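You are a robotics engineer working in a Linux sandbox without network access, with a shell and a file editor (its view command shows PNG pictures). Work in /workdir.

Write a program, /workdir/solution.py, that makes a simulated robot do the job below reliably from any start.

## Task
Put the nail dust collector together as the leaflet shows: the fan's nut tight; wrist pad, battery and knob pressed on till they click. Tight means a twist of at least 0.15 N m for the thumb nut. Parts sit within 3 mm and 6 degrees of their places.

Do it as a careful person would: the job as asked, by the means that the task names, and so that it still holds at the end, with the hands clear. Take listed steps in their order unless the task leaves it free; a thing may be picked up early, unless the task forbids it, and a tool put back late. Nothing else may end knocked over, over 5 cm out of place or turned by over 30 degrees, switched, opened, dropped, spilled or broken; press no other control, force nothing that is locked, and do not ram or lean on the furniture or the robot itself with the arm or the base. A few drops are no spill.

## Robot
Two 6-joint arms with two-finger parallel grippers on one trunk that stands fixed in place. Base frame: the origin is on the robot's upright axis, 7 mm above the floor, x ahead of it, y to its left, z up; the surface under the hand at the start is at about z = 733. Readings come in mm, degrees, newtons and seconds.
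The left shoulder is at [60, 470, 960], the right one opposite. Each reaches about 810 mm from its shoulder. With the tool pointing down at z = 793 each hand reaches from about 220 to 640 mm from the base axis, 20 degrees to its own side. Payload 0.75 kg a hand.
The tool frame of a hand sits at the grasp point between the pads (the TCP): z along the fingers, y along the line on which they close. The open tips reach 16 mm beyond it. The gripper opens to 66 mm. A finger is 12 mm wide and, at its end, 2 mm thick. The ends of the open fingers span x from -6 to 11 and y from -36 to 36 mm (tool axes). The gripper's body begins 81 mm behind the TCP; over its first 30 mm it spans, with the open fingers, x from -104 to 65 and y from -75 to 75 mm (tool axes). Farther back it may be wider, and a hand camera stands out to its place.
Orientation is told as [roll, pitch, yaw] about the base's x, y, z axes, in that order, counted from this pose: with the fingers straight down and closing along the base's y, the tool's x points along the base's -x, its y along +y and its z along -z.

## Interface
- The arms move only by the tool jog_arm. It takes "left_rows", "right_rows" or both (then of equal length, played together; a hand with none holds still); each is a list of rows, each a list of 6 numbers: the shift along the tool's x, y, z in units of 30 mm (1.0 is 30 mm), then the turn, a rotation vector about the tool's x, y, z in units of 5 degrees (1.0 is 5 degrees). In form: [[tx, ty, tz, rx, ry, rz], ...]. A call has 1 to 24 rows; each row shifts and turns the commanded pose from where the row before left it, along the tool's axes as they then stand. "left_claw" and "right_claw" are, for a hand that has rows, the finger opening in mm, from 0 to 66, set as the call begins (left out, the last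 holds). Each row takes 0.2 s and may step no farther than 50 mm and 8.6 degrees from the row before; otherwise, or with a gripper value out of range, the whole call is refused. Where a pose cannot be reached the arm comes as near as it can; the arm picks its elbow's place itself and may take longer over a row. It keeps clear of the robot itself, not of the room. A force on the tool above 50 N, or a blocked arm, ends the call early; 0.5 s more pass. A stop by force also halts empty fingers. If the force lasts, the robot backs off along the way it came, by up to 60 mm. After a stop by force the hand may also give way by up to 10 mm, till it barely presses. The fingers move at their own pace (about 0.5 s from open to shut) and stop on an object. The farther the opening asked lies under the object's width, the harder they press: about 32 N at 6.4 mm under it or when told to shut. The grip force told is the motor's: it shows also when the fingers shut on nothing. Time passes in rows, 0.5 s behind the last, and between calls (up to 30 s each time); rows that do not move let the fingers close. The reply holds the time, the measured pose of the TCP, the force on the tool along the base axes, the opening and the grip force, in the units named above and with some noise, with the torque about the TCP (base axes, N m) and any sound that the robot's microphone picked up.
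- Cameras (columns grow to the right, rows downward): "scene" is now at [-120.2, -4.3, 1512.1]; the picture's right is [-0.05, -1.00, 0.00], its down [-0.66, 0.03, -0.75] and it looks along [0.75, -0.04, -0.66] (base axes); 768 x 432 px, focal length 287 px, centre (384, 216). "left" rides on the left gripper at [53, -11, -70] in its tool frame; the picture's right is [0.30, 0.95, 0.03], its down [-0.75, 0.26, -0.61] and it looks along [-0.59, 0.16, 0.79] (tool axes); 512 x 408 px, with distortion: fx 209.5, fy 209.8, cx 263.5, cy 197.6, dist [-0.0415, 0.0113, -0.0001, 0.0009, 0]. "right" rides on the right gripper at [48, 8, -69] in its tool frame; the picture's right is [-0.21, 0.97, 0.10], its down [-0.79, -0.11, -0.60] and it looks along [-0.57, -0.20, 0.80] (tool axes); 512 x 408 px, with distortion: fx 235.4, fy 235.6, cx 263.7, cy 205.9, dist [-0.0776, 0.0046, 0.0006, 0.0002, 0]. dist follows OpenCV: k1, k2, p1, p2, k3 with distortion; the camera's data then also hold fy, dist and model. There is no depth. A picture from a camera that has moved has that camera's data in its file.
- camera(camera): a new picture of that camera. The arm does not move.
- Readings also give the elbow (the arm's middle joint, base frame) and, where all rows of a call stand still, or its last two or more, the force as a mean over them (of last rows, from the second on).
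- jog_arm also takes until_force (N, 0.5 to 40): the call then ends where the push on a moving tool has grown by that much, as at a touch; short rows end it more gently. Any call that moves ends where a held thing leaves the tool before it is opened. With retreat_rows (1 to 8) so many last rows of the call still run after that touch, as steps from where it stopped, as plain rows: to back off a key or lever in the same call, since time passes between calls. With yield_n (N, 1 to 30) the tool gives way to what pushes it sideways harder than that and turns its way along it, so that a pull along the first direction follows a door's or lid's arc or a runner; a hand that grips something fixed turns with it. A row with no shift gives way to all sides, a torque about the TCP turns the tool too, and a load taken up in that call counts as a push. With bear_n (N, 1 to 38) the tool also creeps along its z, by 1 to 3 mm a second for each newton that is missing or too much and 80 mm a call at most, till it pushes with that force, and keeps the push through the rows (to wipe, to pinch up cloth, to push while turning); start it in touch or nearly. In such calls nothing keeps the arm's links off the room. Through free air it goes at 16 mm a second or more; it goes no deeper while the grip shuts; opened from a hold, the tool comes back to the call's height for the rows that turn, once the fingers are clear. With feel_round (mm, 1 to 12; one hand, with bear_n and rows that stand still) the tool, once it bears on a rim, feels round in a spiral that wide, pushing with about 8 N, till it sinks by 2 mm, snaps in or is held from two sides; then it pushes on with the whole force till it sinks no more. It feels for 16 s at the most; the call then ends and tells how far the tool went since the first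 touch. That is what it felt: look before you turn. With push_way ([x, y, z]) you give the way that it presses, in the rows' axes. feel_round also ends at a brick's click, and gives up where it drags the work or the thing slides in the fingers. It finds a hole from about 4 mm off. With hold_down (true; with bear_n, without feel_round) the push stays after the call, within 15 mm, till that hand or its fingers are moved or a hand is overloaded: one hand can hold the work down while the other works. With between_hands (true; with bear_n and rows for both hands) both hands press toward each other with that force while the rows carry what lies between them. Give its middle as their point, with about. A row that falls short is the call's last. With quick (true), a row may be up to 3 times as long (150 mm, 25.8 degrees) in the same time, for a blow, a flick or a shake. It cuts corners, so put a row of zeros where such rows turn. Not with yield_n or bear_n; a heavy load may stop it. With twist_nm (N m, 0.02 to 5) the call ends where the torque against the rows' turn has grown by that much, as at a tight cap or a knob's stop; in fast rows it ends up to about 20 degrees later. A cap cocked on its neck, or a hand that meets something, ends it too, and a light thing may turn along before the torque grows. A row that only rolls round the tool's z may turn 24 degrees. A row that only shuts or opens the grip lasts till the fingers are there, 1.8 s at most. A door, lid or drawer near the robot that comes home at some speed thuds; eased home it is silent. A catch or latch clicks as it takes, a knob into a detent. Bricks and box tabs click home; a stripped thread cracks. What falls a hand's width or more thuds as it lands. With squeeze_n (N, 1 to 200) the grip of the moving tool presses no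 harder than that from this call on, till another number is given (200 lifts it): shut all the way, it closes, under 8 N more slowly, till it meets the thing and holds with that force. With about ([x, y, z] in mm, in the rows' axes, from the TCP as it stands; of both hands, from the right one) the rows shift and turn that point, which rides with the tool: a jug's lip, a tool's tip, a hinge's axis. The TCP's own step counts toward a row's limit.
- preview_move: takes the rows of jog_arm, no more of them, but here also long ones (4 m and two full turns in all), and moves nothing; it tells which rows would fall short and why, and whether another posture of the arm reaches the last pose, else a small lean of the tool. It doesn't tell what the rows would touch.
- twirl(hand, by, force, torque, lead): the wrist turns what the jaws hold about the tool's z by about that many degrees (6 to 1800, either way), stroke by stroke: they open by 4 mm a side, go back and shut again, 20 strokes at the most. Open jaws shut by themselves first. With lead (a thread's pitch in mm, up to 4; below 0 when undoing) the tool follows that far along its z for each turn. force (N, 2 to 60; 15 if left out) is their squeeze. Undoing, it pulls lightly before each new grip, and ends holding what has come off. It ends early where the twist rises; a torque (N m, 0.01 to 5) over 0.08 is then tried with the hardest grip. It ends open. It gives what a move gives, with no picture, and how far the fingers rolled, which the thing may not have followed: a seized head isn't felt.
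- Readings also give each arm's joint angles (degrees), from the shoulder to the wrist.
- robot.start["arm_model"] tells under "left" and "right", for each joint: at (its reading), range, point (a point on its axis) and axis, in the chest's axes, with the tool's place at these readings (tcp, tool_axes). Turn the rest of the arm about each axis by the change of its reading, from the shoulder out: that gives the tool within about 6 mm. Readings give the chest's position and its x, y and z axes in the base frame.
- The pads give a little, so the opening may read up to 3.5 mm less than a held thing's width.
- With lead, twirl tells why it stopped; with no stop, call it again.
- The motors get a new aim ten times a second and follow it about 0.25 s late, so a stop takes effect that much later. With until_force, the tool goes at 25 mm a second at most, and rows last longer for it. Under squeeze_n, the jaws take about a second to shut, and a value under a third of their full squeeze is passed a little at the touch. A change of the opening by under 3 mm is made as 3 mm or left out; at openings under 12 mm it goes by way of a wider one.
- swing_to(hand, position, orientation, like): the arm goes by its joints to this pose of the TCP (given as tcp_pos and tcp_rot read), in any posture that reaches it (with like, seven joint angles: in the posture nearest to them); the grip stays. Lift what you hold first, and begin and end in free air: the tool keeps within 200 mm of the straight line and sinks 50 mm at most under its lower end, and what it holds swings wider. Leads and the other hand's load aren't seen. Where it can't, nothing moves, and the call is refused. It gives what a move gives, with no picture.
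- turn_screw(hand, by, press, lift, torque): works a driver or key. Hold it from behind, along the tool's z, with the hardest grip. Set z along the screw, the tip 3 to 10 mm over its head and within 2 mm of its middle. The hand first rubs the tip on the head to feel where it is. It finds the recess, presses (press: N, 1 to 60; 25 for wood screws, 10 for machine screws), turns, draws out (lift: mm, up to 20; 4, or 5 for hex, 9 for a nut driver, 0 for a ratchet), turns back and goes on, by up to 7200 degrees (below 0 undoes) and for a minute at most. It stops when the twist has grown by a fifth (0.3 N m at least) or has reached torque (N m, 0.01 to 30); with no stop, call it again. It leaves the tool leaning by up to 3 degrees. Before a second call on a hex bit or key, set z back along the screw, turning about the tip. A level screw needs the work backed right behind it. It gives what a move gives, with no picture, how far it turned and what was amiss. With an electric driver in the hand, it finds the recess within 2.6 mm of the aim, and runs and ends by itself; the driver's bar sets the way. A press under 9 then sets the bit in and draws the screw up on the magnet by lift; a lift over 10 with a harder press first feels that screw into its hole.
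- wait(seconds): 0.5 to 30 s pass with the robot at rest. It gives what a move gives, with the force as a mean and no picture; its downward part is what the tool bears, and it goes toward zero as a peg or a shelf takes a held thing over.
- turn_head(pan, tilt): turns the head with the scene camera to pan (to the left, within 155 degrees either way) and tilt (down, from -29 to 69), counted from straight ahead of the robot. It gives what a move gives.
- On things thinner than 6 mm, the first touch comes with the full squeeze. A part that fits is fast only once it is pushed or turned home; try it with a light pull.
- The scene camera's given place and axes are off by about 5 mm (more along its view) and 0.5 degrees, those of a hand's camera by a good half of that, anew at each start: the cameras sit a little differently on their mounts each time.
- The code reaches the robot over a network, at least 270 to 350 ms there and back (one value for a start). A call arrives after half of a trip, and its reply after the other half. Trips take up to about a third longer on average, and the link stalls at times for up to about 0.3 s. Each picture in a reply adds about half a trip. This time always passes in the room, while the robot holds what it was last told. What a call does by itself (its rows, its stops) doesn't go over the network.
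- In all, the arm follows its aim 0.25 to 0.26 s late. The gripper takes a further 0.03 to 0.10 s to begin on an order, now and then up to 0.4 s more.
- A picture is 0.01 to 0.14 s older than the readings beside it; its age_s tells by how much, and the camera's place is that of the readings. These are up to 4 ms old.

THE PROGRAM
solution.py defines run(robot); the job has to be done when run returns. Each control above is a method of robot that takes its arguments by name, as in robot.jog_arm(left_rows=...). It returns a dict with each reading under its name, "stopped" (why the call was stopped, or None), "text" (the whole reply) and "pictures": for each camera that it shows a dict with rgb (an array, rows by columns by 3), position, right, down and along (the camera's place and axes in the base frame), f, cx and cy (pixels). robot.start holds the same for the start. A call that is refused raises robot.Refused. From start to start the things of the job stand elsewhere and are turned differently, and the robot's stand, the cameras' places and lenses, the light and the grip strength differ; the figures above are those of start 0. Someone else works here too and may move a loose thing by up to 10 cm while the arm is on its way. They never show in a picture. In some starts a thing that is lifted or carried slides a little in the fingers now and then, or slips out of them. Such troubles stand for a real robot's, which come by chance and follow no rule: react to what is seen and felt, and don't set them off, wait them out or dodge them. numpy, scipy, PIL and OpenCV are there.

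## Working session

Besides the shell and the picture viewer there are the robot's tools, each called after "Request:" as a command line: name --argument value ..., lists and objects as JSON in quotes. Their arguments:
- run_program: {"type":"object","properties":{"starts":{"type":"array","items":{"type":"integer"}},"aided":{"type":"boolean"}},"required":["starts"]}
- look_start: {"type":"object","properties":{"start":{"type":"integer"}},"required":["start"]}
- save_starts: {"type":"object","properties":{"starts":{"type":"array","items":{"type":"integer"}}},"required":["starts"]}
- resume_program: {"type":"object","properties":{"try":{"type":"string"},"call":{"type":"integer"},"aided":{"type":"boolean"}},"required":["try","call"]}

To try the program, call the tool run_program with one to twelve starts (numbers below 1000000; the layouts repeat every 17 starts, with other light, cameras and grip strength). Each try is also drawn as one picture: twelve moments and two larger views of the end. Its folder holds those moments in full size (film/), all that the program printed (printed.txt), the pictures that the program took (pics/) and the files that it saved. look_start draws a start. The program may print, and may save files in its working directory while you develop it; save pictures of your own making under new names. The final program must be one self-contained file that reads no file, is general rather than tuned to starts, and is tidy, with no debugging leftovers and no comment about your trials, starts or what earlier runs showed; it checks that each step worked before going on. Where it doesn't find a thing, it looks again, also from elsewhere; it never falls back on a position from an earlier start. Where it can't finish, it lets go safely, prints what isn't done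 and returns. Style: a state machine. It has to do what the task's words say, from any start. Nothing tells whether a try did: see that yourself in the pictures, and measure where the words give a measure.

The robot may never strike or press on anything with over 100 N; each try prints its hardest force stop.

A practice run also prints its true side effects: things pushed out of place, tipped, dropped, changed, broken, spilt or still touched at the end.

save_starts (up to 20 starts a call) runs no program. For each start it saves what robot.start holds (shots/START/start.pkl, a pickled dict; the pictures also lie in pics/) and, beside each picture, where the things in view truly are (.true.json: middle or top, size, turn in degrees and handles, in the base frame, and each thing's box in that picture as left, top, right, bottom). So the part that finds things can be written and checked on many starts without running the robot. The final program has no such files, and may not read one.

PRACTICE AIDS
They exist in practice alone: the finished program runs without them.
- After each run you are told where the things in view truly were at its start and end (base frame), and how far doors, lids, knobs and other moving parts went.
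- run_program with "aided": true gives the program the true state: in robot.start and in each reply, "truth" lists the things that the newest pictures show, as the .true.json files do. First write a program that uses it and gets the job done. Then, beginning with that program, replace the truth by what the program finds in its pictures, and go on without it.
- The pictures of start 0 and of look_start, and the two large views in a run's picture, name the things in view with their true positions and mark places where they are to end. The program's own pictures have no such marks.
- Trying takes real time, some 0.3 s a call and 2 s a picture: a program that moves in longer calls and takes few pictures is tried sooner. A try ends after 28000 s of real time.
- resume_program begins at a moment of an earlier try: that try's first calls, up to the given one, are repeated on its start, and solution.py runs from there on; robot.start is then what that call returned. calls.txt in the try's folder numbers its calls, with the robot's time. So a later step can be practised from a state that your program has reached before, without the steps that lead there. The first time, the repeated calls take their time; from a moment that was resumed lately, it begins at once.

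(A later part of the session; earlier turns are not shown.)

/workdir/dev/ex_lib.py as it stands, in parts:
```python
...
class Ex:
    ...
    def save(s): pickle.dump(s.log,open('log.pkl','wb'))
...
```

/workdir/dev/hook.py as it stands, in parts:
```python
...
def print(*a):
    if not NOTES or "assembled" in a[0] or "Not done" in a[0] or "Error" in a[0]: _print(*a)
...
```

View /workdir/runs/055_start154/film.png

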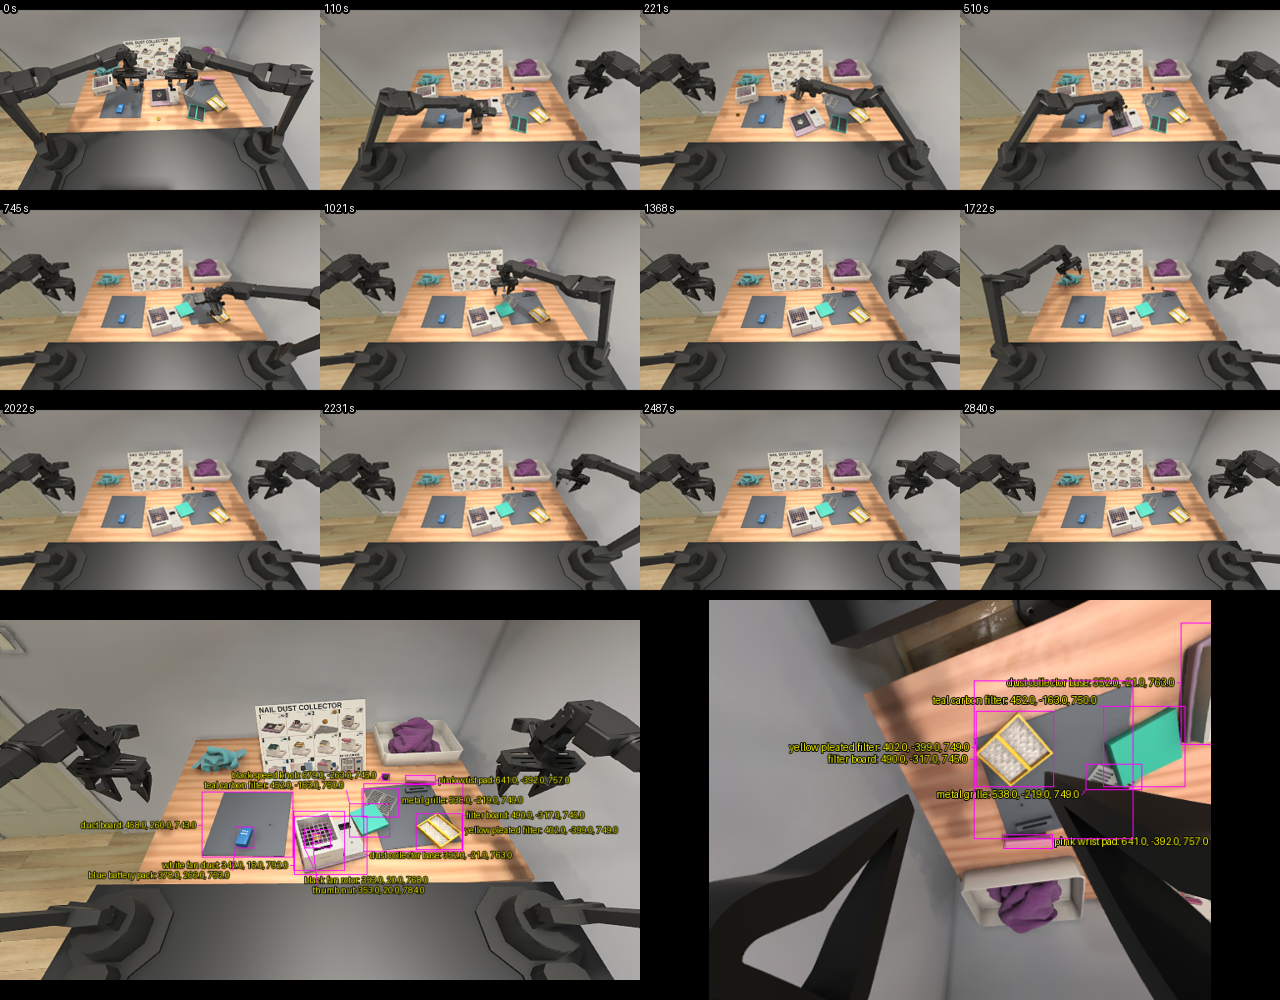

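```bash
cd /workdir && python - <<'E'
import numpy as np
from PIL import Image, ImageDraw
import glob
N=['duct','yellow','grille','pad','battery','knob']
W=np.array([(-38.5,0,55.6),(-38.5,11.5,83),(-38.5,11.5,98.5),(-38.5,-57.4,99.5),(65.5,34.6,51.7),(65.6,-34.5,49.2)])-(0,0,26.75)
D={155:[(373,-105,763,-48),(348,-75,792,-48),(357,-68,819,-48),(357,-67,835,132),(305,-114,836,132),(444,-131,788,-50),(391,-177,785,0)],
156:[(416,-126,770,-7),(379,-121,799,-7),(381,-110,825,173),(381,-110,840,173),(372,-176,841,173),(484,-100,796,173),(475,-167,792,0)],
157:[(366,2,766,91),(367,-37,795,91),(356,-36,822,91),(356,-37,837,91),(423,-35,838,91),(330,66,792,-90),(399,67,788,0)],
158:[(346,-160,763,15),(309,-170,792,15),(306,-160,818,-165),(307,-159,833,15),(324,-223,834,15),(398,-111,788,14),(416,-175,785,0)],
159:[(440,-120,770,-92),(441,-82,798,-92),(452,-83,824,-92),(452,-83,839,88),(386,-80,841,88),(471,-184,795,-92),(404,-182,792,0)],
160:[(371,-119,772,104),(381,-155,800,104),(370,-157,826,-76),(370,-157,841,-76),(434,-141,842,-76),(323,-65,796,-77),(388,-49,794,0)],
161:[(354,-92,757,175),(391,-95,786,175),(390,-106,812,175),(390,-106,827,-5),(396,-39,829,-5),(286,-120,782,-6),(292,-52,779,0)],
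162:[(356,117,768,-128),(379,148,798,-127),(389,140,825,-127),(388,141,840,-127),(334,183,842,53),(343,44,794,-128),(288,86,791,0)],
163:[(490,-73,765,78),(481,-110,794,78),(470,-108,820,78),(471,-108,836,78),(536,-122,837,78),(470,-3,790,77),(537,-17,787,0)],
164:[(428,-86,765,-177),(465,-84,793,-177),(466,-96,820,-177),(466,-95,835,-176),(462,-29,836,3),(366,-124,790,3),(362,-56,787,0)],
165:[(387,-1,770,-14),(349,8,799,-14),(353,19,826,-14),(352,19,842,-14),(335,-47,843,-14),(459,16,796,-15),(442,-51,792,0)]}
for s,v in D.items():
    v=np.array(v,float); a=np.radians(v[0,3]); R=np.array([[np.cos(a),np.sin(a),0],[-np.sin(a),np.cos(a),0],[0,0,1]])
    P=(v[1:,:3]-v[0,:3])@R.T; k=(P*W).sum()/(W*W).sum(); O=P-k*W; y=(v[1:6,3]-v[0,3]+90)%180-90
    print(s,f'scale {k:.3f}',' '.join(f'{n} {np.linalg.norm(o):.1f}(z{o[2]:+.1f})' for n,o in zip(N,O)),'max yaw',abs(y).max())
S=Image.new('RGB',(400*4,300*3))
for i,s in enumerate(D):
    f=sorted((p for p in glob.glob(f'runs/055_start{s}/pics/*.png') if 'scene' not in p),key=lambda p:int(p.split('/')[-1].split('_')[0]))[-2]
    im=Image.open(f).convert('RGB').resize((400,300)); ImageDraw.Draw(im).text((5,285),str(s),fill=(255,255,0)); S.paste(im,(400*(i%4),300*(i//4)))
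S.save('pics/end055.png')
E
cmp solution.py dev/final_055.py && cmp solution.py runs/055_start165/solution.py && echo final-in-place; sed -n 1,25p solution.py; python -m pyflakes solution.py 2>&1 | head
```

```text
155 scale 1.005 duct 1.5(z+0.0) yellow 1.5(z-0.5) grille 2.0(z-0.1) pad 1.1(z-0.1) battery 1.2(z-0.1) knob 0.7(z-0.6) max yaw 2.0
156 scale 0.974 duct 1.0(z+0.9) yellow 0.9(z+0.2) grille 0.9(z+0.1) pad 1.0(z+0.1) battery 1.8(z+1.7) knob 0.4(z+0.1) max yaw 0.0
157 scale 0.991 duct 1.0(z+0.4) yellow 0.8(z+0.3) grille 1.0(z-0.1) pad 0.5(z-0.1) battery 1.4(z+1.3) knob 0.6(z-0.2) max yaw 1.0
158 scale 0.974 duct 1.2(z+0.9) yellow 1.4(z+0.2) grille 0.2(z+0.1) pad 0.8(z+0.1) battery 1.1(z+0.7) knob 1.0(z+0.1) max yaw 1.0
159 scale 0.968 duct 0.8(z+0.1) yellow 0.7(z-0.5) grille 0.7(z-0.5) pad 1.0(z+0.5) battery 1.0(z+0.8) knob 0.6(z+0.3) max yaw 0.0
160 scale 0.965 duct 1.0(z+0.2) yellow 1.1(z-0.3) grille 1.1(z-0.2) pad 0.7(z-0.2) battery 0.8(z-0.1) knob 0.6(z+0.3) max yaw 1.0
161 scale 0.983 duct 1.0(z+0.6) yellow 1.0(z-0.3) grille 1.1(z-0.6) pad 0.8(z+0.5) battery 1.0(z+0.5) knob 0.9(z-0.1) max yaw 1.0
162 scale 1.008 duct 1.3(z+0.9) yellow 0.5(z+0.3) grille 1.2(z-0.4) pad 0.7(z+0.6) battery 1.0(z+0.8) knob 0.5(z+0.4) max yaw 1.0
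163 scale 0.986 duct 1.2(z+0.6) yellow 1.1(z-0.5) grille 0.4(z+0.3) pad 1.5(z+0.3) battery 0.5(z+0.4) knob 0.4(z-0.1) max yaw 1.0
164 scale 0.975 duct 0.5(z-0.1) yellow 0.8(z+0.2) grille 0.2(z+0.1) pad 1.0(z+0.1) battery 1.2(z+0.7) knob 0.5(z+0.1) max yaw 1.0
165 scale 1.002 duct 0.7(z+0.1) yellow 0.9(z-0.4) grille 0.6(z+0.1) pad 0.8(z+0.1) battery 1.3(z+1.0) knob 0.9(z-0.5) max yaw 1.0
final-in-place
"""Puts the nail dust collector together with two arms.

The scene camera finds the parts, the hand cameras measure them by fitting edge
models, and a state machine (class Job) takes them to their seats in the order of
the leaflet. Lengths are in mm, angles in degrees, and poses are 4 x 4 matrices.
"""
import contextlib
import itertools
import math
from collections import Counter, defaultdict, namedtuple

import cv2
import numpy as np


# ---------------------------------------------------------------- geometry

UP = np.array([0.0, 0.0, 1.0])


def shift(x=0.0, y=0.0, z=0.0):
    pose = np.eye(4)
    pose[:3, 3] = x, y, z
    return pose
python3.13: No module named pyflakes
```

View /workdir/pics/end055.png

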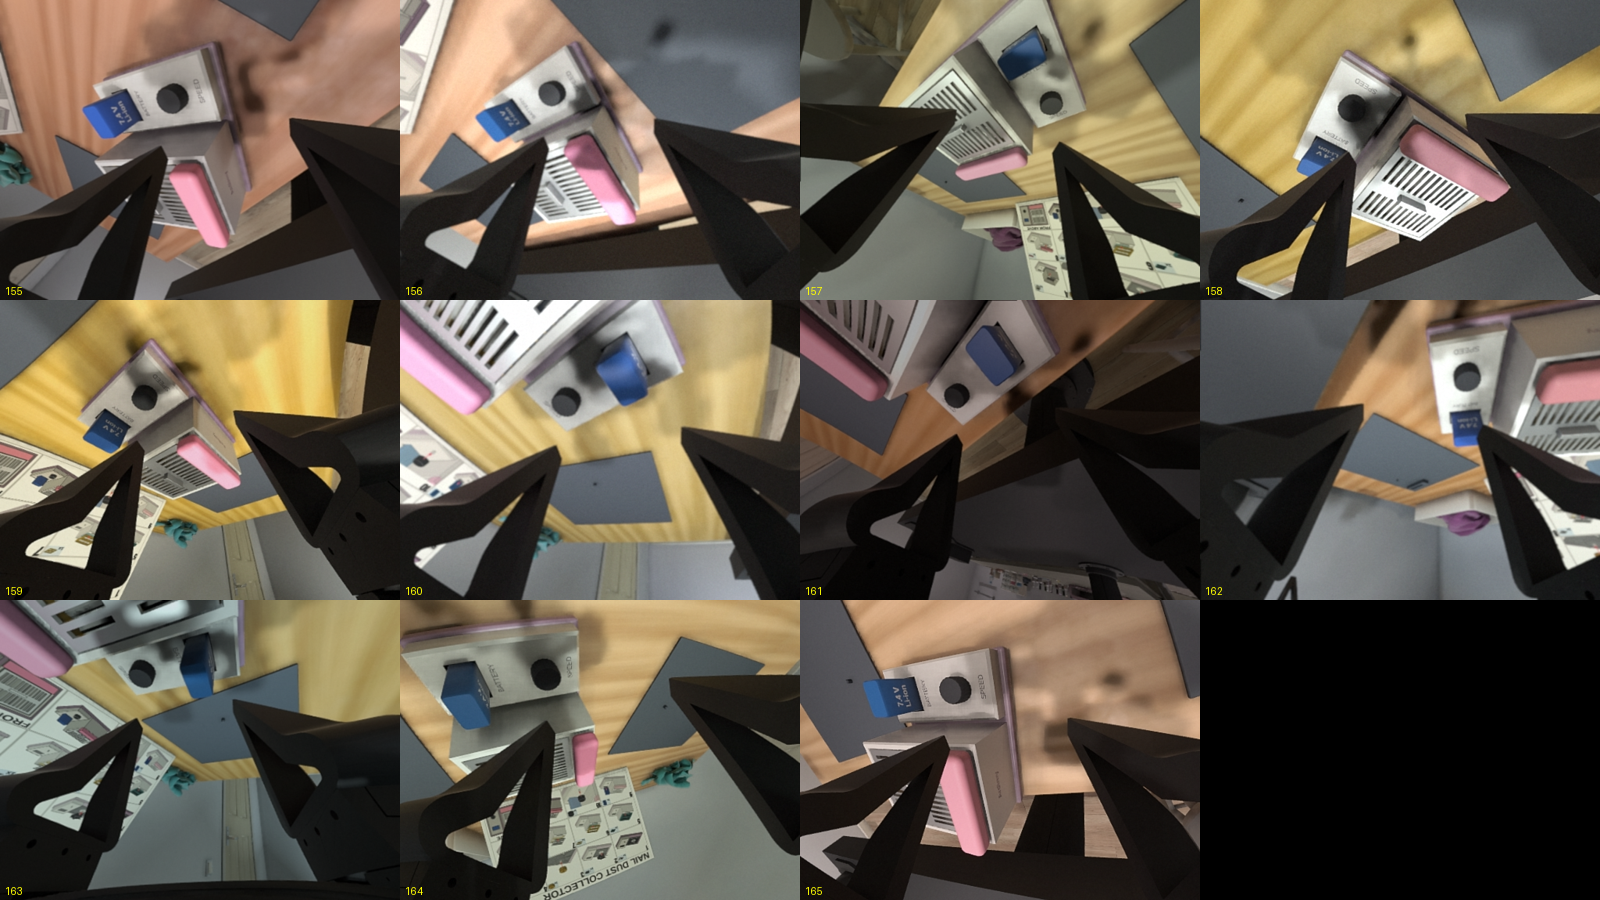

